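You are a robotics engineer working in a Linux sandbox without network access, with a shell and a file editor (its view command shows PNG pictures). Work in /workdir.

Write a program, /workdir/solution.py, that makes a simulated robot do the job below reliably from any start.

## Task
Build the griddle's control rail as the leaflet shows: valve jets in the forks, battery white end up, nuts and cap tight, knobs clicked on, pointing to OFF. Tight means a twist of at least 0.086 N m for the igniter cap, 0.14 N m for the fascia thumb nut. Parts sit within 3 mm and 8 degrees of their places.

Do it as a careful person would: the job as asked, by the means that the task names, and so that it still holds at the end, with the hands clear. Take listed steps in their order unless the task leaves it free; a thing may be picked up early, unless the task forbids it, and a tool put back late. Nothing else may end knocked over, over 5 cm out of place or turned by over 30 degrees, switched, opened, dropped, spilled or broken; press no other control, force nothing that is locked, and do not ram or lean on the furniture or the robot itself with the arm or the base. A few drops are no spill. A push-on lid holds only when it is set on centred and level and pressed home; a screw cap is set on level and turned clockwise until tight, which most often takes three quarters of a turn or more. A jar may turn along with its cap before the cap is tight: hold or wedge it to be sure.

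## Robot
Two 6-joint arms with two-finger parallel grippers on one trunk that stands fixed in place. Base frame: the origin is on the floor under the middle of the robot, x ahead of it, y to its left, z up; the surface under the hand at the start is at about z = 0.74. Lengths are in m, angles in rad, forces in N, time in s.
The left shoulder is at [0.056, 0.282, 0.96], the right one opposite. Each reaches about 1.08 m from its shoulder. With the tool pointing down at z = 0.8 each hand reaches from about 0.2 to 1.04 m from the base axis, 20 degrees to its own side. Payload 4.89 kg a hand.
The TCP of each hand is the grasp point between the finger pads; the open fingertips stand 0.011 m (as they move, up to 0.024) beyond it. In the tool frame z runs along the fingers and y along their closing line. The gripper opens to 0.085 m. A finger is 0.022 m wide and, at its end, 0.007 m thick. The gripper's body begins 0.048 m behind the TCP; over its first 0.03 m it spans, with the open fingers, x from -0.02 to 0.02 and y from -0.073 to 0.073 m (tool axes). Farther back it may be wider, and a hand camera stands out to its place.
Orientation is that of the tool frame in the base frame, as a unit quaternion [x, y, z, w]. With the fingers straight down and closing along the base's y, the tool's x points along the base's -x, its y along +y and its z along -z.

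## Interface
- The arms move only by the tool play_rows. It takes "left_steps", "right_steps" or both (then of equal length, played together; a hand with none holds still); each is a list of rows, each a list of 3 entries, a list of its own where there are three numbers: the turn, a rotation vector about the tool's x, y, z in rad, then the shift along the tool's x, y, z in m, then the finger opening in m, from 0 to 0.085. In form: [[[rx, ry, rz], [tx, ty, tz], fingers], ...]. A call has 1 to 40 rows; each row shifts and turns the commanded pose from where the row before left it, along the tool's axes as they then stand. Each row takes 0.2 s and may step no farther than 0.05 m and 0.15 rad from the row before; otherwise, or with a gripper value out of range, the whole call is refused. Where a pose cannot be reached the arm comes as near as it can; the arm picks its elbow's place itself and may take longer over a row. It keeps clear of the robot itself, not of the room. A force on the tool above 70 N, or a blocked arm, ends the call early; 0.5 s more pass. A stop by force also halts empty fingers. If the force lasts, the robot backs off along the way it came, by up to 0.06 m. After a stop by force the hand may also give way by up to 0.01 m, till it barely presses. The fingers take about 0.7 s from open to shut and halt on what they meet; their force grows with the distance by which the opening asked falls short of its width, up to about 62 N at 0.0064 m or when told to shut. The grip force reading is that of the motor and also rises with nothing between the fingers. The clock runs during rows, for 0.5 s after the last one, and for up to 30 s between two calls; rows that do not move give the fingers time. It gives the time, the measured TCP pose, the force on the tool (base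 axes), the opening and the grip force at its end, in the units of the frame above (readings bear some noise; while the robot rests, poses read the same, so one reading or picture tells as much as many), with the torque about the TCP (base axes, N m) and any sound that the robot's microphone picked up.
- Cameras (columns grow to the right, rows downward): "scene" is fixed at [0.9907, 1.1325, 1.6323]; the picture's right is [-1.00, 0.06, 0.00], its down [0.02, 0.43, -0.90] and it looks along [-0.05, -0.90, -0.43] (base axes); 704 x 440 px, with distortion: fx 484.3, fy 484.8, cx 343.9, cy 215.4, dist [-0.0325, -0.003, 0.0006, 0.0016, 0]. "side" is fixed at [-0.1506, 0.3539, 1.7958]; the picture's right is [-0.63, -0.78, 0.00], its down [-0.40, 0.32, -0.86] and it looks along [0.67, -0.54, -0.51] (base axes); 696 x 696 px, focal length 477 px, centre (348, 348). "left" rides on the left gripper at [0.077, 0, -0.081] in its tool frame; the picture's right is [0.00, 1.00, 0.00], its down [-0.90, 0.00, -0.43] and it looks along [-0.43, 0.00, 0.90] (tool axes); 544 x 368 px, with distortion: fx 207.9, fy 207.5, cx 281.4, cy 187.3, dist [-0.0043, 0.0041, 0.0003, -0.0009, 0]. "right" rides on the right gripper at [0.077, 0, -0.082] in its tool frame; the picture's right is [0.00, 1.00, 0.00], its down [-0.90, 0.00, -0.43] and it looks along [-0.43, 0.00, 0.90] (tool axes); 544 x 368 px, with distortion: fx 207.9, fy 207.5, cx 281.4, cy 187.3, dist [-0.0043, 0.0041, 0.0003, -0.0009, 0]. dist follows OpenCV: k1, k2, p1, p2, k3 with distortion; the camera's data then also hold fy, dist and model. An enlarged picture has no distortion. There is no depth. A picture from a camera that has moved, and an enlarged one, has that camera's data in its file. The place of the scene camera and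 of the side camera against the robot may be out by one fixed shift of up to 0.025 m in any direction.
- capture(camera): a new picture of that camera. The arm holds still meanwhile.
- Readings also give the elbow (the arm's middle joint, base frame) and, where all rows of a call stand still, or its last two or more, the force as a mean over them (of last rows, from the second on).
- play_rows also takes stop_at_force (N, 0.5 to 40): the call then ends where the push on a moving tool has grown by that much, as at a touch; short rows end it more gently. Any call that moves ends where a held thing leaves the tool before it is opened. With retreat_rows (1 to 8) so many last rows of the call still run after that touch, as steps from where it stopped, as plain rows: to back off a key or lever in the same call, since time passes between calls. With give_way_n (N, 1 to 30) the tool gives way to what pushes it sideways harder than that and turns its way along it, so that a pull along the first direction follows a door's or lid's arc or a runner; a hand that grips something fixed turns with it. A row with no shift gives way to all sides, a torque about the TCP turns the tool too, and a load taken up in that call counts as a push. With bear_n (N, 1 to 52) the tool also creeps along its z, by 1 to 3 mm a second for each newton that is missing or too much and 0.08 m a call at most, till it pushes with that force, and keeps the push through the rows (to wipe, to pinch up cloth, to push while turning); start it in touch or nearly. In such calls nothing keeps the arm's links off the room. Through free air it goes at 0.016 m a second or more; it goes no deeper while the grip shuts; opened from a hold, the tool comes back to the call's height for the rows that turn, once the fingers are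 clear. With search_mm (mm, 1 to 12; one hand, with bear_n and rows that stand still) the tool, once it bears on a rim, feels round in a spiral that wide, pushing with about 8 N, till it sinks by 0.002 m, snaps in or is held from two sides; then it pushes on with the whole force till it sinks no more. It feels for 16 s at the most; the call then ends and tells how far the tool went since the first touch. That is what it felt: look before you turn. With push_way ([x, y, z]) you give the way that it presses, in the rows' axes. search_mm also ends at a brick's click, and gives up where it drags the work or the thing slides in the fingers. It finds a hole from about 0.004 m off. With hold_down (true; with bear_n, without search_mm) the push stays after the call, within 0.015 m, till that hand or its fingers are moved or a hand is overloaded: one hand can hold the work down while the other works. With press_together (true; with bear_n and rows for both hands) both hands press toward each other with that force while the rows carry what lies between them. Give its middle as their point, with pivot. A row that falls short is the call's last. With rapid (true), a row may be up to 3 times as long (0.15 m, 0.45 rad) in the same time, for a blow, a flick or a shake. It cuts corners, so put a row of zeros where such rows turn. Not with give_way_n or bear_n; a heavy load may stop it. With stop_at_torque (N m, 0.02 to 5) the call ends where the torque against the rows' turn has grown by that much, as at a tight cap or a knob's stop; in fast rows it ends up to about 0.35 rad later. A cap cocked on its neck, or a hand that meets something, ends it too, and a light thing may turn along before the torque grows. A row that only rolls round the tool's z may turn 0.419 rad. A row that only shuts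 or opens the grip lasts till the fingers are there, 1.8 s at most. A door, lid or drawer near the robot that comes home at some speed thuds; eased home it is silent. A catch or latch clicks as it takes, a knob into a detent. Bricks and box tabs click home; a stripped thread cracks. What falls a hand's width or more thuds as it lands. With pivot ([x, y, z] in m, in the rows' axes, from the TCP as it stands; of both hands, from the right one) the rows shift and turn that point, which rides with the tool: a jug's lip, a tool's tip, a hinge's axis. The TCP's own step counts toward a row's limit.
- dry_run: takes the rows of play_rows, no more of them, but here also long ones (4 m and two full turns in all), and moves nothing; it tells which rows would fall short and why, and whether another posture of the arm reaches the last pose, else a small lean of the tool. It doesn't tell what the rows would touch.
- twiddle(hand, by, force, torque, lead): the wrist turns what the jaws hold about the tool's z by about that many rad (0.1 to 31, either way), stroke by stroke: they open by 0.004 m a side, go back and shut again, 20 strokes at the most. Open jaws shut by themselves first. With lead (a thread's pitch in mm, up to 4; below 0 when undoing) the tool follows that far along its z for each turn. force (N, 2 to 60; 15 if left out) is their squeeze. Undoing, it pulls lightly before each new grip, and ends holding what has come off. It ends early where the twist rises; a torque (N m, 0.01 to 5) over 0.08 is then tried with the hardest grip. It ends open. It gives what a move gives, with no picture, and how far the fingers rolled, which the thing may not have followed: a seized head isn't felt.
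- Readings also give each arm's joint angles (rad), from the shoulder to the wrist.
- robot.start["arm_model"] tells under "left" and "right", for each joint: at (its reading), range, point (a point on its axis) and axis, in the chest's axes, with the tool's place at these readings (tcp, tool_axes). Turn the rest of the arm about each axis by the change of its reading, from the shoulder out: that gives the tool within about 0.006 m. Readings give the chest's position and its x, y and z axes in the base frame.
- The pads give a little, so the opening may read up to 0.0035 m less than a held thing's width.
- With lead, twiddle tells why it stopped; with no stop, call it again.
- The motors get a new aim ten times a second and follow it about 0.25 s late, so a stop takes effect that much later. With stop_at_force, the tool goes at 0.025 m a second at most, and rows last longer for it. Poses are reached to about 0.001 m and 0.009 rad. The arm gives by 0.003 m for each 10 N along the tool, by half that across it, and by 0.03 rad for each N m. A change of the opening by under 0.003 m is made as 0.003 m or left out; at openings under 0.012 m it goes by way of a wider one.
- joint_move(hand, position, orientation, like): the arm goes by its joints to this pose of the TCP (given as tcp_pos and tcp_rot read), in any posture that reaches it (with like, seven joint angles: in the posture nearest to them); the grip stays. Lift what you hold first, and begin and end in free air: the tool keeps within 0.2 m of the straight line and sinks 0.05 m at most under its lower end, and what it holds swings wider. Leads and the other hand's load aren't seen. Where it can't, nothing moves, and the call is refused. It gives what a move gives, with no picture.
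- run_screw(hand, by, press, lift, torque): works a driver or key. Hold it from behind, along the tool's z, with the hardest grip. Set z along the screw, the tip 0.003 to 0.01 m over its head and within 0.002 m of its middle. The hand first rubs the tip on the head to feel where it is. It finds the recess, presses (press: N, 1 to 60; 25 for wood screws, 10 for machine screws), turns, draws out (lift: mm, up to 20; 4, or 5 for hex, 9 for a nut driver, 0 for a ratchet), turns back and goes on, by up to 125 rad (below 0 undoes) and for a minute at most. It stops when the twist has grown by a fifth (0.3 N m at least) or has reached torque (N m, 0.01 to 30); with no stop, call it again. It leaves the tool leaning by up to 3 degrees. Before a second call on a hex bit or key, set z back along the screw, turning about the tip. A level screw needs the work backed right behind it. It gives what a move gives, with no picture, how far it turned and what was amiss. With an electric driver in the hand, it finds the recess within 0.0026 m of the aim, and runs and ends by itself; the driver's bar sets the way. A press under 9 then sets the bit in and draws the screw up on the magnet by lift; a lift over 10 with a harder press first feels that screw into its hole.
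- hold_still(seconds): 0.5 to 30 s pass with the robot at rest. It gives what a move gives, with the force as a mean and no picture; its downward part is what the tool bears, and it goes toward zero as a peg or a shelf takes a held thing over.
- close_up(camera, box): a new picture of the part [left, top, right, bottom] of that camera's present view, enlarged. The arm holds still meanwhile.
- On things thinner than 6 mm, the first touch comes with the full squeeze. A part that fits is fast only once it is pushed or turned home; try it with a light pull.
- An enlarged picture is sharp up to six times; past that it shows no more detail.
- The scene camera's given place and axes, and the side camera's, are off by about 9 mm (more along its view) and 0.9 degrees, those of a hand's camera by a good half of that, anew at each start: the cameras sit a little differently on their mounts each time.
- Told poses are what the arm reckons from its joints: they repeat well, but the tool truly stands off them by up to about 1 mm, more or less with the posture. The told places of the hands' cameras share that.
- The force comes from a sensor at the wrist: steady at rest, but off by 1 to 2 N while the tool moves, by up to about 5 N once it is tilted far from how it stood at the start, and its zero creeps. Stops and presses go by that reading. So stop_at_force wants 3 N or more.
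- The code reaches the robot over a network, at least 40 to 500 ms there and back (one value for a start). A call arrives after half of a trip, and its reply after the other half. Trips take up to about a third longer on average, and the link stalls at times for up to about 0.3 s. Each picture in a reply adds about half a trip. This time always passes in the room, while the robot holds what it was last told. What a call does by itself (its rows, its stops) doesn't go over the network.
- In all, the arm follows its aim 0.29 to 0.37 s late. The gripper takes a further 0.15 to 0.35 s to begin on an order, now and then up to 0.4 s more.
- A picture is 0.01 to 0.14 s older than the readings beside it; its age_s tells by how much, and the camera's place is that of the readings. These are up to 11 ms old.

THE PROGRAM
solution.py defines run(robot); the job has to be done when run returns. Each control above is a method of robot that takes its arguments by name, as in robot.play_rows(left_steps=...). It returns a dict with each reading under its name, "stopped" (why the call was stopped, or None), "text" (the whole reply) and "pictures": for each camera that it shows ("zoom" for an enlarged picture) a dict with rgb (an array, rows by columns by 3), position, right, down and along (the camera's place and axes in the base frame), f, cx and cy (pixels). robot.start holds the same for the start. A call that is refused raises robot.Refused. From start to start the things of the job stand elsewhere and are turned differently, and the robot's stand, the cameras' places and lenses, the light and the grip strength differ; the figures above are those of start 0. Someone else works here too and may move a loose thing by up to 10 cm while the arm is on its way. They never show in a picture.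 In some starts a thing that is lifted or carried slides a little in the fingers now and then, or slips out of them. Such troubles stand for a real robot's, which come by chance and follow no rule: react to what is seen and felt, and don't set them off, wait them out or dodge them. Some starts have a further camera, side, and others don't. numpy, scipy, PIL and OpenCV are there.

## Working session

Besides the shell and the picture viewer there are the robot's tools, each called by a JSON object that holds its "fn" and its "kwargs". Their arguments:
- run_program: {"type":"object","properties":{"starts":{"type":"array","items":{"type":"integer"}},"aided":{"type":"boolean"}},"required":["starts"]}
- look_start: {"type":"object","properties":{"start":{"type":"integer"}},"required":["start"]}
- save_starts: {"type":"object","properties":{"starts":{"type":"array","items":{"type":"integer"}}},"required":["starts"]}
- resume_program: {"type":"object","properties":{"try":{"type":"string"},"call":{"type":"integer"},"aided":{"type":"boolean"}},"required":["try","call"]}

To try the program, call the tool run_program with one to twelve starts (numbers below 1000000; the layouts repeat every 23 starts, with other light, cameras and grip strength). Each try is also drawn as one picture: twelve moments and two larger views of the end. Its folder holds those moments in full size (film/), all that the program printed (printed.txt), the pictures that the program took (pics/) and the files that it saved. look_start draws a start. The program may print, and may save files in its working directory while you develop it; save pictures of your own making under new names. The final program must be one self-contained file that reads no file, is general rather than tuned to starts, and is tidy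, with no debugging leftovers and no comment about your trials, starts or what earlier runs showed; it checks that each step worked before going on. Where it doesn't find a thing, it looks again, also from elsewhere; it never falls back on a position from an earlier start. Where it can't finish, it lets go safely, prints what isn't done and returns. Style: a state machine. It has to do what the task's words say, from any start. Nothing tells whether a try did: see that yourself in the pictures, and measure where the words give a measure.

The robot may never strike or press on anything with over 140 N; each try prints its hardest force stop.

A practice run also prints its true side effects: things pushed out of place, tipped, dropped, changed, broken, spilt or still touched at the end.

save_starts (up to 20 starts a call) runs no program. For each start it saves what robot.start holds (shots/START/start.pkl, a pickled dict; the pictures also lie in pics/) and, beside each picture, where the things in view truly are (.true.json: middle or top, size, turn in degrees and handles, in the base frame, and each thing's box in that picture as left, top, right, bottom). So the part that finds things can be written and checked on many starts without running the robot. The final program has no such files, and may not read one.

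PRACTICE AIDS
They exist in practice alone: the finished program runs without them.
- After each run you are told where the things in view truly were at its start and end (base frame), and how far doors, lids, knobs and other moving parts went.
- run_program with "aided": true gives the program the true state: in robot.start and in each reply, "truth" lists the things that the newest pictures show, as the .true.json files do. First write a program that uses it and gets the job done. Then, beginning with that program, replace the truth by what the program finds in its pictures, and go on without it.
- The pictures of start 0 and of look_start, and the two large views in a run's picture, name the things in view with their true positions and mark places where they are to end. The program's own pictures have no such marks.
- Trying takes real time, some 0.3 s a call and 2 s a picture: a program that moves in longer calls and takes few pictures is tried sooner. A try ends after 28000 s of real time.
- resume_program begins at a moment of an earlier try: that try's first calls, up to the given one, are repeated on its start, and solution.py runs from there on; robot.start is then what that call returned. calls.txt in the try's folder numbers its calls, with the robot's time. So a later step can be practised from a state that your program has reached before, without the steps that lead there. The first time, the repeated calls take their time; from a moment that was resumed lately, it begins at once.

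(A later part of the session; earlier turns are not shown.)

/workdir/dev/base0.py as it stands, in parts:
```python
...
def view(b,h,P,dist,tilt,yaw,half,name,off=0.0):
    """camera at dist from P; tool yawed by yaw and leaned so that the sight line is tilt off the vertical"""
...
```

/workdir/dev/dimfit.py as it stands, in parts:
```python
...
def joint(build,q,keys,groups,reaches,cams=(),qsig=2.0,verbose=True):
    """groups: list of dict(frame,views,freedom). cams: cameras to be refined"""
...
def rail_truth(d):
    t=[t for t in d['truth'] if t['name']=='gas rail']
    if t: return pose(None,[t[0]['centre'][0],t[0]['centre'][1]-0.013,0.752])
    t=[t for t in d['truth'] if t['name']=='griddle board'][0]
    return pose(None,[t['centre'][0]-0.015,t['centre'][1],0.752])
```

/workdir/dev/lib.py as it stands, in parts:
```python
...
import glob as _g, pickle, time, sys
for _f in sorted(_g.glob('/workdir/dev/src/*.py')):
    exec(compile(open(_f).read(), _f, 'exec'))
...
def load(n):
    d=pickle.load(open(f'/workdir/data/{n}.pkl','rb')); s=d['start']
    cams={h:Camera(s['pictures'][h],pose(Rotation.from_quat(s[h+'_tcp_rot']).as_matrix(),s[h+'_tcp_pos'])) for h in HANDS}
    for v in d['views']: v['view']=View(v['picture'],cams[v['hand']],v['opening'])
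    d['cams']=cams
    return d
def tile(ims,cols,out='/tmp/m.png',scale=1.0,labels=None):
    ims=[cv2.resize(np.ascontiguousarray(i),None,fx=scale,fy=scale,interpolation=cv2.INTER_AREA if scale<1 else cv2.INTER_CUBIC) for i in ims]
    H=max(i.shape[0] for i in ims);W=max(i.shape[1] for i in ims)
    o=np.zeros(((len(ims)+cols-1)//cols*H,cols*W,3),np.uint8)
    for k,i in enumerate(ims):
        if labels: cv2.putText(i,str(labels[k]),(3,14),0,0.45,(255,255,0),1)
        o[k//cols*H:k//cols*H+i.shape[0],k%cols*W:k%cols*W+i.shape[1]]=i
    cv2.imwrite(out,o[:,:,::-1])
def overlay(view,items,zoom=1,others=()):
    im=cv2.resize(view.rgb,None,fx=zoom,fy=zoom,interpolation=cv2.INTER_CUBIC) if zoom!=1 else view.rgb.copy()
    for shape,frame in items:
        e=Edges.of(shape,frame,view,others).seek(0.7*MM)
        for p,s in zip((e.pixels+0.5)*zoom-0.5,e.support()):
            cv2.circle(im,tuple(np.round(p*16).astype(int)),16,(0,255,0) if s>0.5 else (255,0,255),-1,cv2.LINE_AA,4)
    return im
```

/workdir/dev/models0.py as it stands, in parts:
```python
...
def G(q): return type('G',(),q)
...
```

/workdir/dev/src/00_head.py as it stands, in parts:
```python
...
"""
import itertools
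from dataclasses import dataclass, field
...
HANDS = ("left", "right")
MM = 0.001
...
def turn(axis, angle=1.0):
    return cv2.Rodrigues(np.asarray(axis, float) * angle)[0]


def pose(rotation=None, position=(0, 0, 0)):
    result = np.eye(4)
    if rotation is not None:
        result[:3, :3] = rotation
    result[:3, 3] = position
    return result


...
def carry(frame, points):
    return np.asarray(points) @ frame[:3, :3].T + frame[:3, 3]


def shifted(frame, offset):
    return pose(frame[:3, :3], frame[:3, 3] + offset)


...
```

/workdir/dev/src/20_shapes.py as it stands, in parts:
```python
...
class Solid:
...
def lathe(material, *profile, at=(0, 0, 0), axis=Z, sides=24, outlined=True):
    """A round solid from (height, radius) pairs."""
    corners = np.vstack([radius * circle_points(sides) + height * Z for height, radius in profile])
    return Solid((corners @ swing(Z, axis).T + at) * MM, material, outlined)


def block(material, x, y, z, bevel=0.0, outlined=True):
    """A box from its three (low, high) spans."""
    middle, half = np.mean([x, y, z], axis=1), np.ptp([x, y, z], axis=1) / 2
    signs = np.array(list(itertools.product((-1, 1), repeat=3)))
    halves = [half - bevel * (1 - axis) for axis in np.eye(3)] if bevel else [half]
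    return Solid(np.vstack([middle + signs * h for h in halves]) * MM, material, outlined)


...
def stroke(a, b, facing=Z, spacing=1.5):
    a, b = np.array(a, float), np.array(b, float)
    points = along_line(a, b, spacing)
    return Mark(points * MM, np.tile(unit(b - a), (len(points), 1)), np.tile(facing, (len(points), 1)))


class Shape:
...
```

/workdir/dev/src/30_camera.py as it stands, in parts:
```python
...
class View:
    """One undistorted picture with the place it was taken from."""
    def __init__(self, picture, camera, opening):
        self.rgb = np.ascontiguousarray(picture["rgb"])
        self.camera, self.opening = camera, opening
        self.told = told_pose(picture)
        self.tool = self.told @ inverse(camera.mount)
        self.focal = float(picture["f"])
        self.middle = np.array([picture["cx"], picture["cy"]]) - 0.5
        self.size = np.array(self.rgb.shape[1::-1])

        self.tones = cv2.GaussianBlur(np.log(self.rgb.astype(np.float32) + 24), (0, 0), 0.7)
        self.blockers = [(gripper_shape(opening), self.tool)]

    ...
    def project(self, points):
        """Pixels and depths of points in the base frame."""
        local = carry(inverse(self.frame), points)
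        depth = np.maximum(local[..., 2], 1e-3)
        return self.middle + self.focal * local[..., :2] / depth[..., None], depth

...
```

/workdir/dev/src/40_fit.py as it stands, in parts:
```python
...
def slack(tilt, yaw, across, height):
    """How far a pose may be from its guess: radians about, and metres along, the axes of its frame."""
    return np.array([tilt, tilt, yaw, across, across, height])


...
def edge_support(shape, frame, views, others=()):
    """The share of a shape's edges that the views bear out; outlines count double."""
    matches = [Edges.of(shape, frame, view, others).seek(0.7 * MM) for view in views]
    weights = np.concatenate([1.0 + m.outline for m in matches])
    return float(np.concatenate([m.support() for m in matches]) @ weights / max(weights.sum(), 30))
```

View /tmp/m.png

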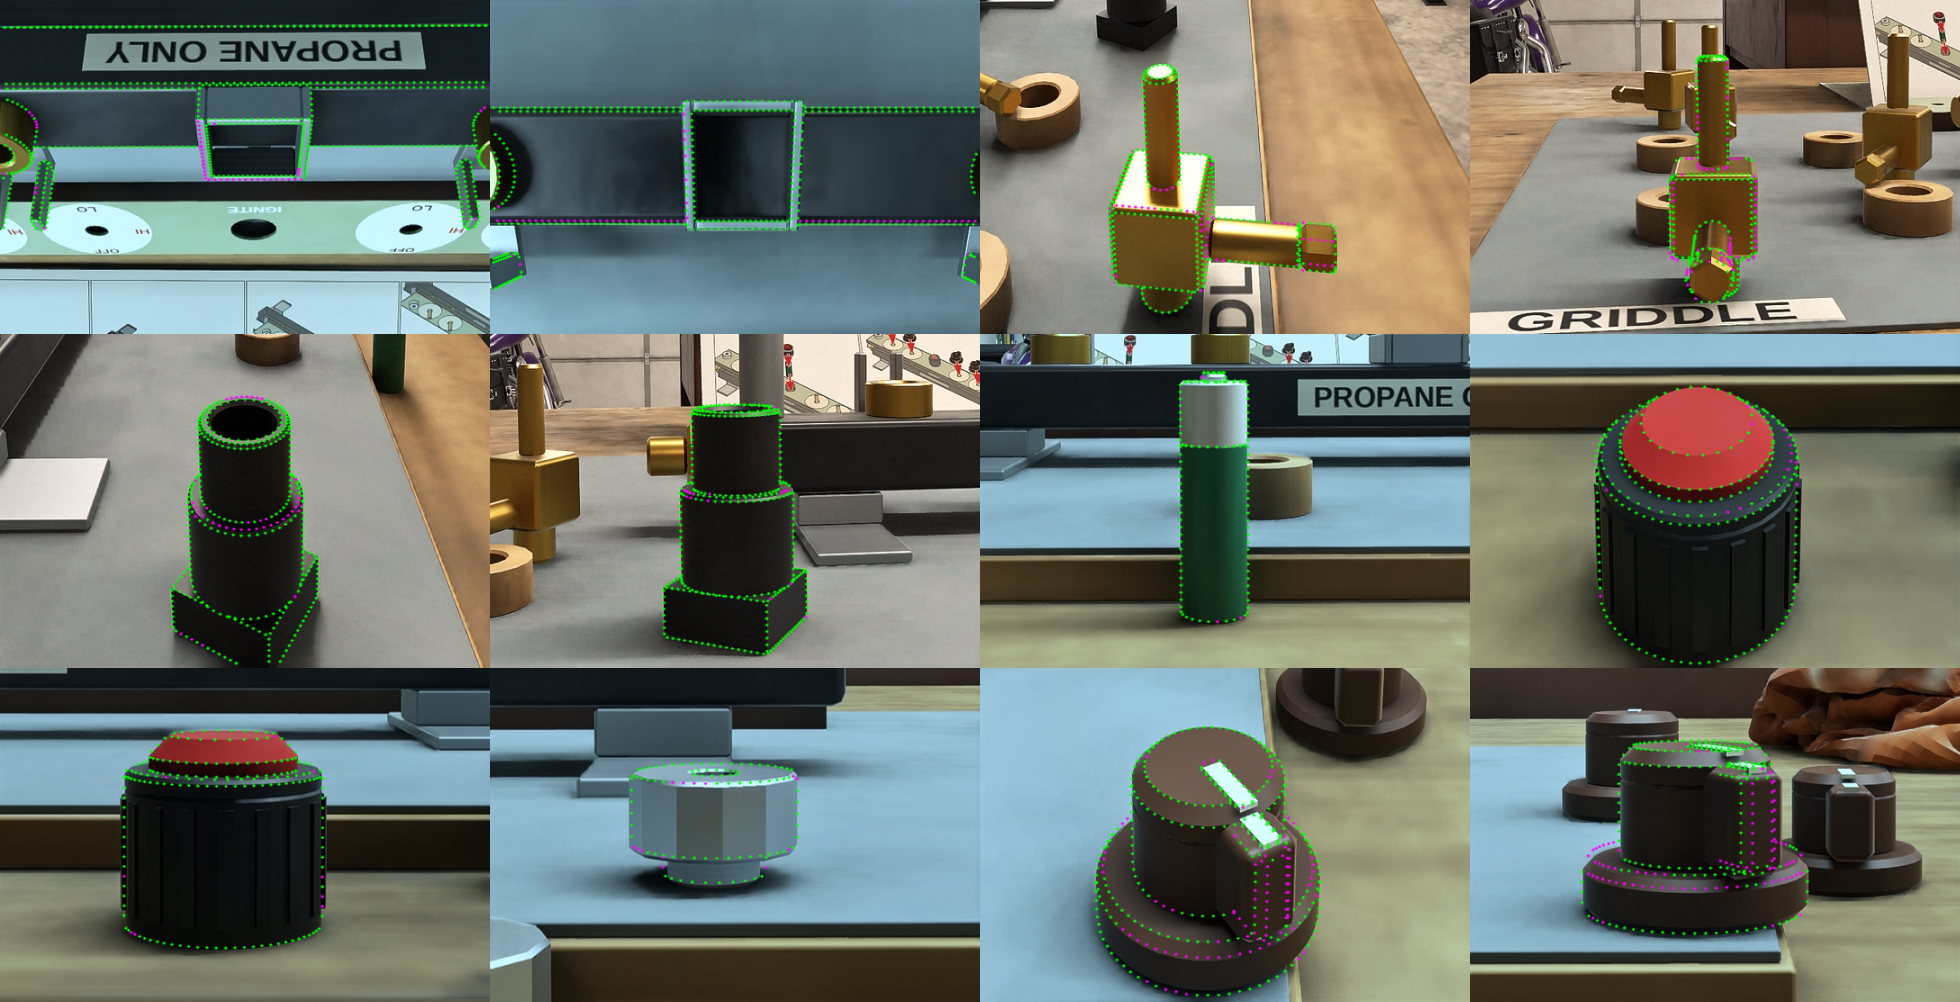

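```bash
cd /workdir
cat > dev/src/25_parts.py <<'EOF'

# --------------------------------------------------------------------------
# The parts. Each frame has its origin under the part's middle; on the finished rail all frames are
# parallel, with x toward the forks and y toward the gas inlet.
# --------------------------------------------------------------------------

SOCKETS = (145, 80, -80, -145)
POSTS = (195, -195)
BOARD_HEIGHT = 12 * MM
BOARD_SPAN = (-150, 180), (-420, 420)


def rail_pieces():
    pieces = [block("black", (-16, 16), (-210, 210), (15, 39), 1.0),
              block("steel", (-16, 16), (-16, 16), (39, 51)),
              lathe("brass", (210, 11), (220, 11), at=(0, 0, 27), axis=Y, sides=6, outlined=False),
              lathe("brass", (220, 7), (236, 7), at=(0, 0, 27), axis=Y, sides=12, outlined=False)]
    for side in (-1, 1):
        pieces += [stroke((13.8 * side, -13, 51), (13.8 * side, 13, 51)),
                   stroke((-13, 13.8 * side, 51), (13, 13.8 * side, 51)),
                   block("steel", (-50, 50), (170 * side - 14.7, 170 * side + 14.7), (0, 3))]
    for y in SOCKETS:
        pieces += [lathe("brass", (39, 11.9), (51, 11.9), at=(0, y, 0)), rim(6.6, (0, y, 50)), rim(7.7, (0, y, 51)),
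                   block("steel", (24.3, 31.7), (y + 5.7, y + 8.7), (39, 61.3)),
                   block("steel", (24.3, 31.7), (y - 8.7, y - 5.7), (39, 61.3)),
                   block("steel", (16, 32), (y - 9, y + 9), (36, 39), outlined=False)]
    for y in POSTS:
        pieces += [lathe("steel", (39, 8), (75, 8), at=(0, y, 0)),
                   lathe("steel", (75, 2.8), (91.2, 2.8), (92, 2.0), at=(0, y, 0), sides=12)]
    return pieces


def fascia_pieces():
    pieces = [block("sage", (-29, 29), (-215, 215), (9.3, 11)),
              block("sage", (-29, -27.6), (-215, 215), (0, 9.3)), block("sage", (27.6, 29), (-215, 215), (0, 9.3)),
              rim(11.7, (0, 0, 11))]
    for y in SOCKETS:
        pieces += [rim(5.3, (0, y, 11)), rim(27, (0, y, 11))]
    return pieces + [rim(4, (0, y, 11)) for y in POSTS]


RAIL = Shape(*rail_pieces(), spacing=2)
FASCIA = Shape(*fascia_pieces(), spacing=3)
BOARD = Shape(block("mat", *BOARD_SPAN, (-12, 0)), spacing=12)
VALVE = Shape(lathe("brass", (0, 5.5), (0.8, 6.3), (11, 6.3)),
              block("brass", (-10.9, 10.9), (-10.9, 10.9), (11, 33), 1.2),
              lathe("brass", (33, 4), (60.5, 4), (61.3, 3.2), sides=16),
              lathe("brass", (11, 4.4), (32, 4.4), at=(0, 0, 17), axis=X, sides=16),
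              lathe("brass", (32.6, 4.8), (40.8, 4.8), at=(0, 0, 17), axis=X, sides=16))
BARREL = Shape(block("black", (-13, 13), (-13, 13), (0, 12)),
               lathe("black", (12, 13.5), (33.2, 13.5), (34, 12.7)),
               lathe("black", (34, 10.5), (52.2, 10.5), (52.9, 9.8)), rim(8.4, (0, 0, 52.9)))
BATTERY = Shape(lathe("green", (0, 7.1), (35, 7.1)), lathe("white", (35, 7.1), (48.3, 7.1)),
                lathe("steel", (48.3, 2.5), (50, 2.5), sides=12))
CAP = Shape(lathe("black", (0, 14.6), (21.8, 14.6), (22.7, 13.8)),
            lathe("red", (22.7, 11.1), (24.5, 11.1), (27.5, 8.1)), rim(11.3, (0, 0, 0), -Z))
NUT = Shape(lathe("steel", (0, 6.6), (3.8, 6.6)), lathe("steel", (3.8, 10.85), (13.5, 10.85)),
            rim(3.4, (0, 0, 13.5)), rim(3.4, (0, 0, 0), -Z))
KNOB = Shape(lathe("brown", (0, 17.9), (5, 17.9), (7, 15.9)),
             lathe("brown", (7, 12.1), (23.2, 12.1), (25.2, 10.1)),
             block("brown", (9, 19.2), (-4.4, 4.4), (7, 23.3), 1.3),
             block("white", (0, 11.5), (-1.6, 1.6), (25.2, 25.7)),
             block("white", (12, 18), (-1.6, 1.6), (23.3, 23.8)), rim(4.6, (0, 0, 0), -Z))
STAND = Shape(lathe("beech", (0, 14), (10, 14)), rim(7, (0, 0, 10)), spacing=2)


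def fingertip(opening):
    """How far the fingertips stand beyond the TCP."""
    return np.sqrt(0.0575 ** 2 - (opening / 2 - 0.0055) ** 2) - 0.0332


def link(width, *corners):
    """A flat link of the gripper from its (y, z) outline."""
    return Solid(np.array([(x, y, z) for x in (-width, width) for y, z in corners]) * MM, "black", False)


@functools.cache
def _gripper(opening):
    pad, tip = opening / 2, fingertip(opening * MM) / MM
    knee = 55.2 + 6.9 * opening / 85, -63.5 - 23.8 * opening / 85
    pieces = [block("black", (-31, 31), (-38, 38), (-95, -65), 8, False),
              lathe("black", (-240, 40), (-95, 40), sides=12, outlined=False),
              Solid(np.array([(x, y, z) for x, z in ((56, -87), (97, -68), (108, -92), (66, -112), (35, -125))
                              for y in (-23, 23)]) * MM, "other", False)]
    for side in (-1, 1):
        outlines = [(11, (pad, tip), (pad + 7.3, tip), (pad + 8.5, tip - 38), (pad, tip - 38)),
                    (13.5, (pad + 5, tip - 20), (pad + 12, tip - 22), (pad + 31, tip - 48), (pad + 28, tip - 57),
                     (pad + 2, tip - 48)),
                    (19.5, (pad + 2, tip - 42), (pad + 12, tip - 40), (20, -80), (8, -76)),
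                    (9, (pad + 21, tip - 52), (pad + 30, tip - 46), (knee[0] + 7, knee[1]), (knee[0], knee[1] - 7),
                     (30, -90))]
        pieces += [link(width, *[(side * y, z) for y, z in corners]) for width, *corners in outlines]
    return Shape(*pieces, spacing=5)


def gripper_shape(opening):
    return _gripper(round(opening / MM))

EOF
sed -i 's/^import itertools/import functools\nimport itertools/' dev/src/00_head.py
sed -i 's/self.blockers = \[(gripper_shape(opening), self.tool)\]/self.blockers = [(gripper_shape(opening, fingers_only=True), self.tool)]/' dev/src/30_camera.py
python3 - <<'EOF'
p='/workdir/dev/src/25_parts.py'
s=open(p).read()
s=s.replace("def _gripper(opening):","def _gripper(opening, fingers_only):")
s=s.replace("    return Shape(*pieces, spacing=5)","    return Shape(*pieces[3 * fingers_only:], spacing=5)")
s=s.replace("def gripper_shape(opening):\n    return _gripper(round(opening / MM))","def gripper_shape(opening, fingers_only=False):\n    return _gripper(round(opening / MM), fingers_only)")
open(p,'w').write(s)
EOF
cat >> dev/lib.py <<'EOF'
def load_cal(n):
    d=load(n); q,cal=pickle.load(open('/workdir/data/cal.pk','rb'))
    for h in HANDS: d['cams'][h].correction=cal[n,h]
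    return d
def hulls(view,shape,frame,im=None):
    im=view.rgb.copy() if im is None else im
    for s in shape.solids:
        p,z=view.project(carry(frame,s.corners))
        if z.min()>0.005: cv2.polylines(im,[cv2.convexHull(np.round(p).astype(np.int32))],True,(0,255,0),1)
    return im
EOF
cat > /tmp/t.py <<'EOF'
import sys; sys.path.insert(0,'/workdir/dev')
from dimfit import *
exec(open('/workdir/dev/models0.py').read())
from glob import glob
d=load_cal(0); cam=d['cams']['right']
L=lambda f,h='right':View(pickle.load(open(f'/workdir/runs/005_start0/{f}.pkl','rb')),d['cams'][h],0.085)
def fas(q):
    g=G(q); P=[block("sage", (-g.w, g.w), (-g.l, g.l), (g.u, g.t)),block("sage", (-g.w, -g.wi), (-g.l, g.l), (0, g.u)), block("sage", (g.wi, g.w), (-g.l, g.l), (0, g.u)),rim(g.c,(0,0,g.t))]
    for y in SOCKETS: P+=[rim(g.h,(0,y,g.t)),rim(g.d,(0,y,g.t))]
    return Shape(*P,*[rim(g.s,(0,y,g.t)) for y in POSTS],spacing=2)
vs=[L(f) for f in('fascia_top','fascia_mid','fascia_end','rail0_1','rail1_1','rail2_1')]
g=dict(frame=pose(None,[0.925-.001,-0.065-.0015,0.752]),views=vs,freedom=slack(.002,.003,.002,.0004),others=[(RAIL,pose(None,[0.794,-0.0665,0.752]))])
q=dict(w=29,l=215,u=9.3,t=11,wi=27.6,c=11.7,h=5.3,d=27,s=4)
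q=joint(fas,q,list(q),[g],[3,2,1.5,1,.8,.6,.6])
ims=[overlay(v,[(fas(q),g['frame'])]) for v in vs[:3]]
F=fit(KNOB,pose(turn(Z,np.radians(210)),[.67,-.471,.752]),[L('knob_%d'%i) for i in range(3)]); print(F[:3])
ims.append(overlay(L('knob_2'),[(KNOB,F)])[::-1,::-1])
v=View(d['start']['pictures']['right'],cam,0.085); v.rgb=np.clip(v.rgb*2.0,0,255).astype(np.uint8); ims.append(hulls(v,gripper_shape(.085),v.tool))
R=pose(None,[0.794,-0.0655,0.752])
sv=[v['view'] for v in d['views'] if v['tag']=='survey']
ims.append(overlay(sv[0],[(BOARD,R)]+[(STAND,shifted(R,[x,y,0])) for x in(-.075,.02) for y in (.275,.355)]))
ims.append(overlay(sv[2],[(BOARD,R),(RAIL,R),(STAND,shifted(R,[-.11,.09,0]))]))
ims.append(cv2.resize(d['start']['pictures']['side']['rgb'][310:390,305:425],None,fx=4.5,fy=4.5,interpolation=cv2.INTER_CUBIC))
tile(ims,4,scale=.9)
# stands
for n in (0,3,19):
    d=load_cal(n); R=rail_truth(d); sv=[v['view'] for v in d['views'] if v['tag']in('survey','part')]
    for x,y in [(x,y) for x in(-.075,.02) for y in (.275,.355)]+[(-.11,.09)]:
        F=fit(STAND,shifted(R,[x,y,0]),sv,slack(.001,.001,.02,.01),reaches=(12,9,6,4,2,1.5,1,1)); print(n,np.round((F[:3,3]-R[:3,3])*1000,1),round(edge_support(STAND,F,sv),2))
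EOF
time python3 /tmp/t.py
```

```text
support 0.774 {'w': 29.01, 'l': 215.16, 'u': 10.48, 't': 10.59, 'wi': 29.03, 'c': 11.39, 'h': 5.56, 'd': 28.03, 's': 3.54}
[[-0.8679  0.4968 -0.0029  0.6695]
 [-0.4968 -0.8679 -0.0028 -0.4719]
 [-0.0039 -0.001   1.      0.7521]]
0 [-71.  279.5   1.2] 0.67
0 [-70.8 354.4   0.6] 0.72
0 [ 29.3 279.6   0.9] 0.71
0 [ 29.2 354.5   1.4] 0.74
0 [-110.9   88.6    1.3] 0.24
3 [-71.4 277.9   0.6] 0.73
3 [-71.5 352.9   0.8] 0.66
3 [ 27.5 276.9   1.1] 0.48
3 [ 28.4 353.    2.1] 0.72
3 [-114.6   87.6    3.1] 0.42
19 [-77.  277.5   1.8] 0.34
19 [-70.5 356.3   2.4] 0.67
19 [ 29.3 281.3   1. ] 0.77
19 [ 29.1 356.1   1.6] 0.72
19 [-107.    81.8   -0.9] 0.39
real	0m3.960s
user	0m5.183s
sys	0m0.301s
```

View /tmp/m.png

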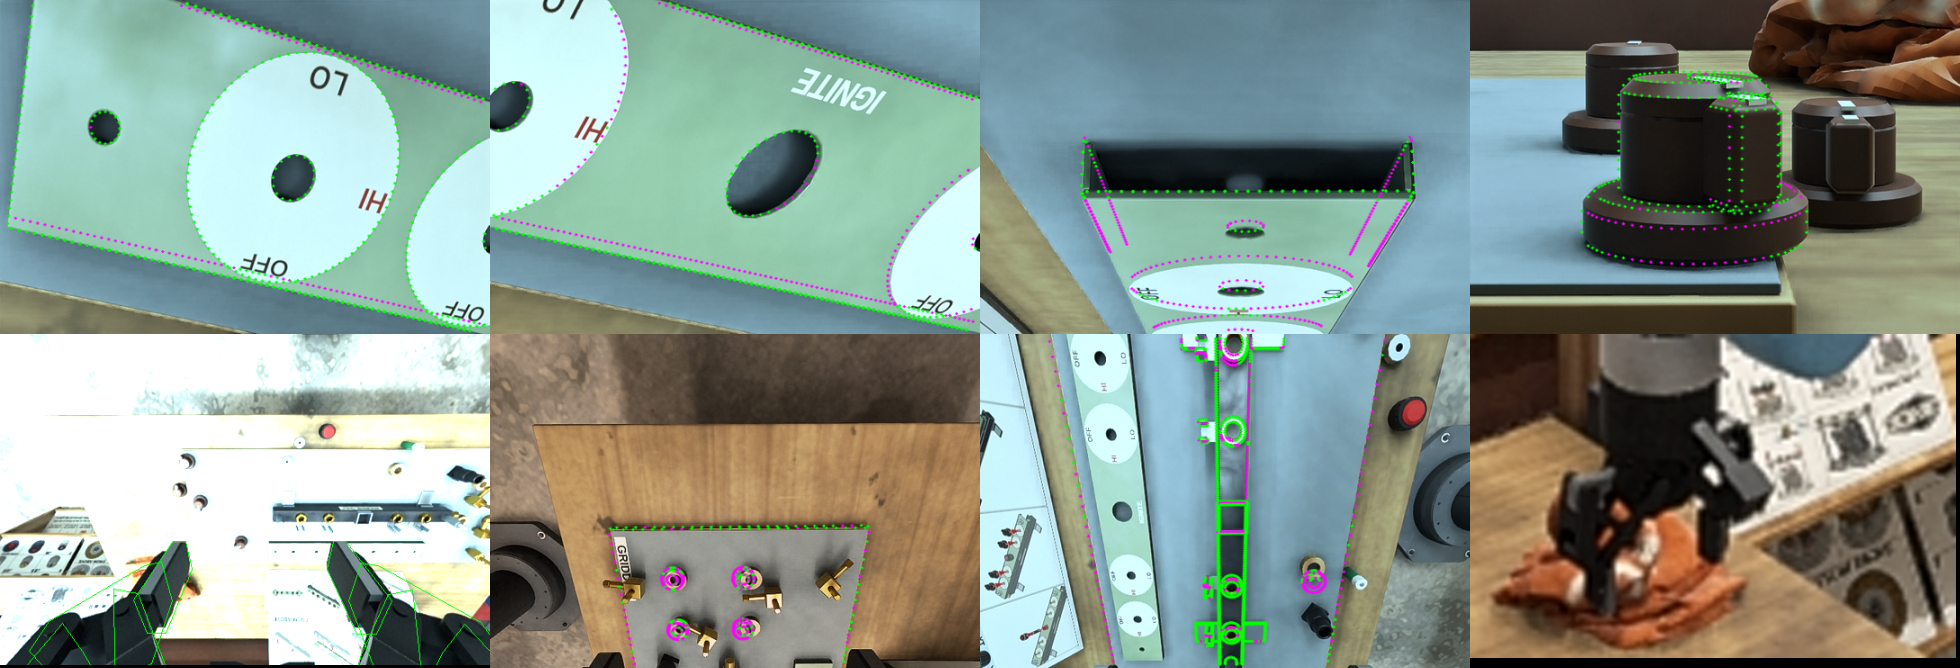

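```bash
cd /workdir && wc -l dev/src/*.py dev/*.py dev/exp/*.py && ls runs | head -50
```

```text
   93 dev/src/00_head.py
   97 dev/src/10_kin.py
    7 dev/src/15_materials.py
  160 dev/src/20_shapes.py
   98 dev/src/25_parts.py
   86 dev/src/30_camera.py
  112 dev/src/40_fit.py
  141 dev/src/60_arm.py
   60 dev/base0.py
   49 dev/dimfit.py
   36 dev/lib.py
   48 dev/models0.py
   19 dev/mont.py
   48 dev/exp/collect.py
 1054 total
003_start0
004_start0
005_start0
006_start0
007_start0
007_start14
007_start3
008_start0
008_start11
008_start14
008_start17
008_start19
008_start3
```

```bash
cd /workdir && cat dev/src/00_head.py dev/src/10_kin.py dev/src/15_materials.py dev/src/20_shapes.py
```

```text
"""Builds the griddle's control rail in the order of its leaflet.

Lengths are in metres, except in the shape tables, which are in millimetres.
A pose is a 4 x 4 matrix in the robot's base frame.
"""
import functools
import itertools
from dataclasses import dataclass, field

import cv2
import numpy as np
from scipy import ndimage
from scipy.spatial import ConvexHull
from scipy.spatial.transform import Rotation

HANDS = ("left", "right")
MM = 0.001
X, Y, Z = np.eye(3)


class Setback(Exception):
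    """A step did not work; the state machine looks again and retries it."""


# --------------------------------------------------------------------------
# Rigid geometry
# --------------------------------------------------------------------------

def unit(vector):
    return vector / max(np.linalg.norm(vector), 1e-12)


def turn(axis, angle=1.0):
    return cv2.Rodrigues(np.asarray(axis, float) * angle)[0]


def pose(rotation=None, position=(0, 0, 0)):
    result = np.eye(4)
    if rotation is not None:
        result[:3, :3] = rotation
    result[:3, 3] = position
    return result


def inverse(frame):
    return pose(frame[:3, :3].T, -frame[:3, :3].T @ frame[:3, 3])


def carry(frame, points):
    return np.asarray(points) @ frame[:3, :3].T + frame[:3, 3]


def shifted(frame, offset):
    return pose(frame[:3, :3], frame[:3, 3] + offset)


def turn_between(start, end):
    """The rotation vector, in the axes of start, that leads to end."""
    return Rotation.from_matrix(start[:3, :3].T @ end[:3, :3]).as_rotvec()


def angle_between(a, b):
    return float(np.arccos(np.clip(unit(a) @ unit(b), -1, 1)))


def angle_about(axis, a, b):
    a, b = a - axis * (a @ axis), b - axis * (b @ axis)
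    return float(np.arctan2(axis @ np.cross(a, b), a @ b))


def swing(a, b):
    """The least rotation that takes the direction a to b."""
    axis = np.cross(a, b)
    if np.linalg.norm(axis) < 1e-9:
        axis = np.cross(a, X if abs(a[0]) < 0.9 else Y)
    return turn(unit(axis), angle_between(a, b))


def wrap(angle, period=2 * np.pi):
    return (angle + period / 2) % period - period / 2


def blend(start, end, share):
    return pose(start[:3, :3] @ turn(turn_between(start, end), share),
                start[:3, 3] + share * (end[:3, 3] - start[:3, 3]))


def gap(a, b):
    return float(np.linalg.norm(a[:3, 3] - b[:3, 3]))


TOOL_DOWN = turn(Y, np.pi)


# --------------------------------------------------------------------------
# Kinematics
# --------------------------------------------------------------------------

class Kinematics:
    """Closed-form joint angles of one arm, in the posture family it starts in."""

    JOINTS = [0, 1, 3, 4, 5, 6]
    MARGINS = np.array([0.1, 0.1, 0.17, 0.1, 0.1, 0.06])

    def __init__(self, start, hand):
        model = start["arm_model"][hand]
        chest = pose(np.array(start["chest axes"]).T, start["chest position"])
        self.points = carry(chest, model["point"])[self.JOINTS]
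        self.axes = np.array([unit(chest[:3, :3] @ model["axis"][j]) for j in self.JOINTS])
        self.zero = np.array(model["at"])[self.JOINTS]
        self.range = np.array(model["range"])[self.JOINTS]
        self.tool = chest[:3, :3] @ np.array(model["tool_axes"]).T
        self.base, self.normal, self.wrist_axis = self.points[0], self.axes[1], self.axes[4]
        self.ahead = unit(np.cross(self.normal, Z))
        tcp = carry(chest, model["tcp"])
        self.length = (tcp - self.points[4]) @ self.tool[:, 2]
        wrist = tcp - self.length * self.tool[:, 2]
        self.aside = (wrist - self.base) @ self.normal
        self.overhang = (wrist - self.points[3]) @ self.wrist_axis
        self.handedness = np.sign(np.cross(self.normal, self.tool[:, 2]) @ self.wrist_axis)
        self.upper = self._flat(self.points[2] - self.points[1])
        self.fore = self._flat(self.points[3] - self.points[2])

    def _flat(self, vector):
        return complex(vector @ self.ahead, vector[2])

    def _wrist(self, position, direction):
        """All joints but the last, and the tool's axes with the last one at its reference."""
        reach = position - self.length * direction - self.base
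        radius = np.hypot(reach[0], reach[1])
        if radius < 2 * abs(self.aside):
            return None
        pan = wrap(np.arctan2(reach[1], reach[0]) - np.arcsin(self.aside / radius)
                   - np.arctan2(self.ahead[1], self.ahead[0]))
        back = turn(Z, -pan)
        reach, direction = back @ reach, back @ direction
        axis = self.handedness * np.cross(self.normal, direction)
        if np.linalg.norm(axis) < 0.25:
            return None
        axis = unit(axis)
        span = self._flat(self.base + reach - self.overhang * axis - self.points[1])
        upper, fore = abs(self.upper), abs(self.fore)
        cosine = (abs(span) ** 2 - upper ** 2 - fore ** 2) / (2 * upper * fore)
        if abs(cosine) >= 1:
            return None
        bend = np.arccos(cosine)
        lift = np.angle(self.upper / span * (upper + fore * np.exp(-1j * bend)))
        elbow = bend - np.angle(self.upper / self.fore)
        pitch = angle_about(self.normal, self.wrist_axis, axis)
        pitched = turn(self.normal, pitch) @ self.tool
        yaw = angle_about(axis, pitched[:, 2], direction)
        changes = [pan * self.axes[0, 2], lift, elbow,
                   (pitch - lift - elbow) * (self.axes[3] @ self.normal), yaw, 0.0]
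        return self.zero + changes, back.T @ turn(axis, yaw) @ pitched

    def joints(self, tool):
        """The joint angles for a tool pose, or None where it is out of reach."""
        found = self._wrist(tool[:3, 3], tool[:3, 2])
        if found is None:
            return None
        angles, axes = found
        sense = np.sign(self.axes[5] @ self.tool[:, 2])
        angles[5] = wrap(angles[5] + sense * angle_about(tool[:3, 2], axes[:, 0], tool[:3, 0]))
        inside = (angles > self.range[:, 0] + self.MARGINS) & (angles < self.range[:, 1] - self.MARGINS)
        return angles if inside.all() else None

    def reaches(self, *tools):
        return all(self.joints(tool) is not None for tool in tools)

    def roll(self, tool):
        """The last joint's angle for a pose, which may lie a little out of reach."""
        _, axes = self.drawn_in(tool[:3, 3], tool[:3, 2])
        sense = np.sign(self.axes[5] @ self.tool[:, 2])
        return wrap(self.zero[5] + sense * angle_about(tool[:3, 2], axes[:, 0], tool[:3, 0]))

    def drawn_in(self, position, direction):
        """The nearest place toward the shoulder that the arm reaches, with the tool's reference axes."""
        inward = unit((self.base - position) * [1, 1, 0])
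        for distance in np.arange(0, 0.4, 0.003):
            found = self._wrist(position + distance * inward, direction)
            if found is not None and found[0][2] > self.range[2, 0] + self.MARGINS[2]:
                return position + distance * inward, found[1]
        raise Setback("a pose on the way is out of reach")

    def rolled(self, position, direction, roll):
        """The reachable pose at or near a place, with the last joint at the given angle."""
        position, axes = self.drawn_in(position, direction)
        sense = np.sign(self.axes[5] @ self.tool[:, 2])
        return pose(turn(direction, sense * (roll - self.zero[5])) @ axes, position)


# --------------------------------------------------------------------------
# Materials
# --------------------------------------------------------------------------

MATERIALS = ["mat", "wood", "brass", "black", "red", "brown", "green", "white", "steel", "sage", "beech", "other"]


# --------------------------------------------------------------------------
# Shapes: unions of convex solids, with points along their edges and on their faces
# --------------------------------------------------------------------------

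def sphere_points(count):
    index = np.arange(count) + 0.5
    height, angle = 1 - 2 * index / count, np.pi * (1 + 5 ** 0.5) * index
    radius = np.sqrt(1 - height ** 2)
    return np.column_stack([radius * np.cos(angle), radius * np.sin(angle), height])


def circle_points(count):
    angle = 2 * np.pi * (np.arange(count) + 0.5) / count
    return np.column_stack([np.cos(angle), np.sin(angle), np.zeros(count)])


def along_line(a, b, spacing):
    count = max(1, int(round(np.linalg.norm(b - a) / spacing)))
    return a + np.outer((np.arange(count) + 0.5) / count, b - a)


@dataclass
class Solid:
    corners: np.ndarray
    material: str
    outlined: bool = True


@dataclass
class Mark:
    """Lines on a surface: the rim of a bore or the border of a colour."""
    points: np.ndarray
    tangents: np.ndarray
    normals: np.ndarray


def lathe(material, *profile, at=(0, 0, 0), axis=Z, sides=24, outlined=True):
    """A round solid from (height, radius) pairs."""
    corners = np.vstack([radius * circle_points(sides) + height * Z for height, radius in profile])
    return Solid((corners @ swing(Z, axis).T + at) * MM, material, outlined)


def block(material, x, y, z, bevel=0.0, outlined=True):
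    """A box from its three (low, high) spans."""
    middle, half = np.mean([x, y, z], axis=1), np.ptp([x, y, z], axis=1) / 2
    signs = np.array(list(itertools.product((-1, 1), repeat=3)))
    halves = [half - bevel * (1 - axis) for axis in np.eye(3)] if bevel else [half]
    return Solid(np.vstack([middle + signs * h for h in halves]) * MM, material, outlined)


def rim(radius, at, facing=Z):
    """A circle on a level face, or, where facing is None, a band round an upright wall."""
    outward = circle_points(max(16, int(3 * radius)))
    normals = outward if facing is None else np.tile(facing, (len(outward), 1))
    return Mark((radius * outward + at) * MM, np.cross(Z, outward), normals)


def stroke(a, b, facing=Z, spacing=1.5):
    a, b = np.array(a, float), np.array(b, float)
    points = along_line(a, b, spacing)
    return Mark(points * MM, np.tile(unit(b - a), (len(points), 1)), np.tile(facing, (len(points), 1)))


class Shape:
    SHRINK = 0.15 * MM

    def __init__(self, *pieces, spacing=1.5):
        self.pieces = pieces
        self.solids = [p for p in pieces if isinstance(p, Solid)]
        planes, edges, faces = [], [], []
        for solid in self.solids:
            hull = ConvexHull(solid.corners)
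            planes.append(np.unique(hull.equations.round(7), axis=0))
            faces += self._face_samples(solid, hull, spacing * MM)
            if solid.outlined:
                edges += self._edge_samples(hull, spacing * MM)
        edges += [np.hstack([m.points, m.tangents, m.normals, m.normals, np.ones((len(m.points), 1))])
                  for m in pieces if isinstance(m, Mark)]
        self.planes = np.vstack(planes)
        self.firsts = np.cumsum([0] + [len(p) for p in planes[:-1]])
        self.corners = np.vstack([s.corners for s in self.solids])
        self.centre = (self.corners.min(0) + self.corners.max(0)) / 2
        self.radius = np.linalg.norm(self.corners - self.centre, axis=1).max()
        edges = np.vstack(edges + [np.empty((0, 13))])
        edges = edges[~self.contains(edges[:, :3])]
        self.edge_points, self.tangents, self.sides_a, self.sides_b = np.split(edges[:, :12], 4, axis=1)
        self.creased = edges[:, 12] > 0
        faces = np.vstack(faces)
        faces = faces[~self.contains(faces[:, :3] + 0.3 * MM * faces[:, 3:6])]
        self.face_points, self.face_normals, self.face_materials = faces[:, :3], faces[:, 3:6], faces[:, 6].astype(int)
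        self._aspects = {}

    @staticmethod
    def _edge_samples(hull, spacing):
        samples = []
        for face, neighbours in enumerate(hull.neighbors):
            for corner, other in enumerate(neighbours):
                side_a, side_b = hull.equations[face, :3], hull.equations[other, :3]
                if other > face and side_a @ side_b < 0.99999:
                    a, b = hull.points[np.delete(hull.simplices[face], corner)]
                    points = along_line(a, b, spacing)
                    rest = np.concatenate([unit(b - a), side_a, side_b, [side_a @ side_b < 0.85]])
                    if np.linalg.norm(b - a) > 0.45 * spacing:
                        samples.append(np.hstack([points, np.tile(rest, (len(points), 1))]))
        return samples

    @staticmethod
    def _face_samples(solid, hull, spacing):
        triangles = hull.points[hull.simplices]
        areas = np.linalg.norm(np.cross(triangles[:, 1] - triangles[:, 0], triangles[:, 2] - triangles[:, 0]), axis=1)
        count = int(areas.sum() / 2 / spacing ** 2) + 1
        index = np.arange(count)
        chosen = np.searchsorted(np.cumsum(areas) / areas.sum(), (index + 0.5) / count)
        root, share = np.sqrt(index * 0.7548777 % 1), index * 0.5698403 % 1
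        weights = np.column_stack([1 - root, root * (1 - share), root * share])
        points = np.einsum("nk,nkd->nd", weights, triangles[chosen])
        return [np.column_stack([points, hull.equations[chosen, :3], np.full(count, MATERIALS.index(solid.material))])]

    def depths(self, points):
        """How far each point lies outside the nearest solid, by its planes; below zero inside."""
        heights = points @ self.planes[:, :3].T + self.planes[:, 3]
        return np.maximum.reduceat(heights, self.firsts, axis=1).min(axis=1) if len(points) else np.empty(0)

    def contains(self, points):
        return self.depths(points) < -self.SHRINK

    def hides(self, points, eye):
        """Whether the line from each point to the eye passes through the shape."""
        hidden = np.zeros(len(points), bool)
        rays = eye - points
        nearest = np.clip(np.sum((self.centre - points) * rays, axis=1) / np.sum(rays ** 2, axis=1), 0, 1)
        near = np.linalg.norm(points + nearest[:, None] * rays - self.centre, axis=1) < self.radius
        if near.any():
            start = (points[near] @ self.planes[:, :3].T + self.planes[:, 3] + self.SHRINK).astype(np.float32)
            rate = (rays[near] @ self.planes[:, :3].T).astype(np.float32)
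            rate[np.abs(rate) < 1e-9] = 1e-9
            crossing = -start / rate
            enter = np.maximum.reduceat(np.where(rate < 0, crossing, 0), self.firsts, axis=1)
            leave = np.minimum.reduceat(np.where(rate > 0, crossing, 1), self.firsts, axis=1)
            hidden[near] = (np.maximum(enter, 0) < np.minimum(leave, 1)).any(axis=1)
        return hidden

    def seen_edges(self, eye):
        """The edge samples that an eye, given in the shape's frame, sees, and which of them are outline."""
        rays = eye - self.edge_points
        front_a, front_b = np.sum(rays * self.sides_a, axis=1) > 0, np.sum(rays * self.sides_b, axis=1) > 0
        outline = front_a != front_b
        index = np.flatnonzero(outline | (self.creased & front_a))
        index = index[~self.hides(self.edge_points[index], eye)]
        return index, outline[index]

    def seen_faces(self, eye, most=400):
        """Face samples that an eye sees, as dense as they would lie in its picture."""
        rays = eye - self.face_points
        facing = np.sum(rays * self.face_normals, axis=1) / np.linalg.norm(rays, axis=1)
        index = np.flatnonzero(facing > 0.15 + 0.85 * (np.arange(len(rays)) * 0.618034 % 1))
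        index = index[::len(index) // most + 1]
        return index[~self.hides(self.face_points[index], eye)]
```

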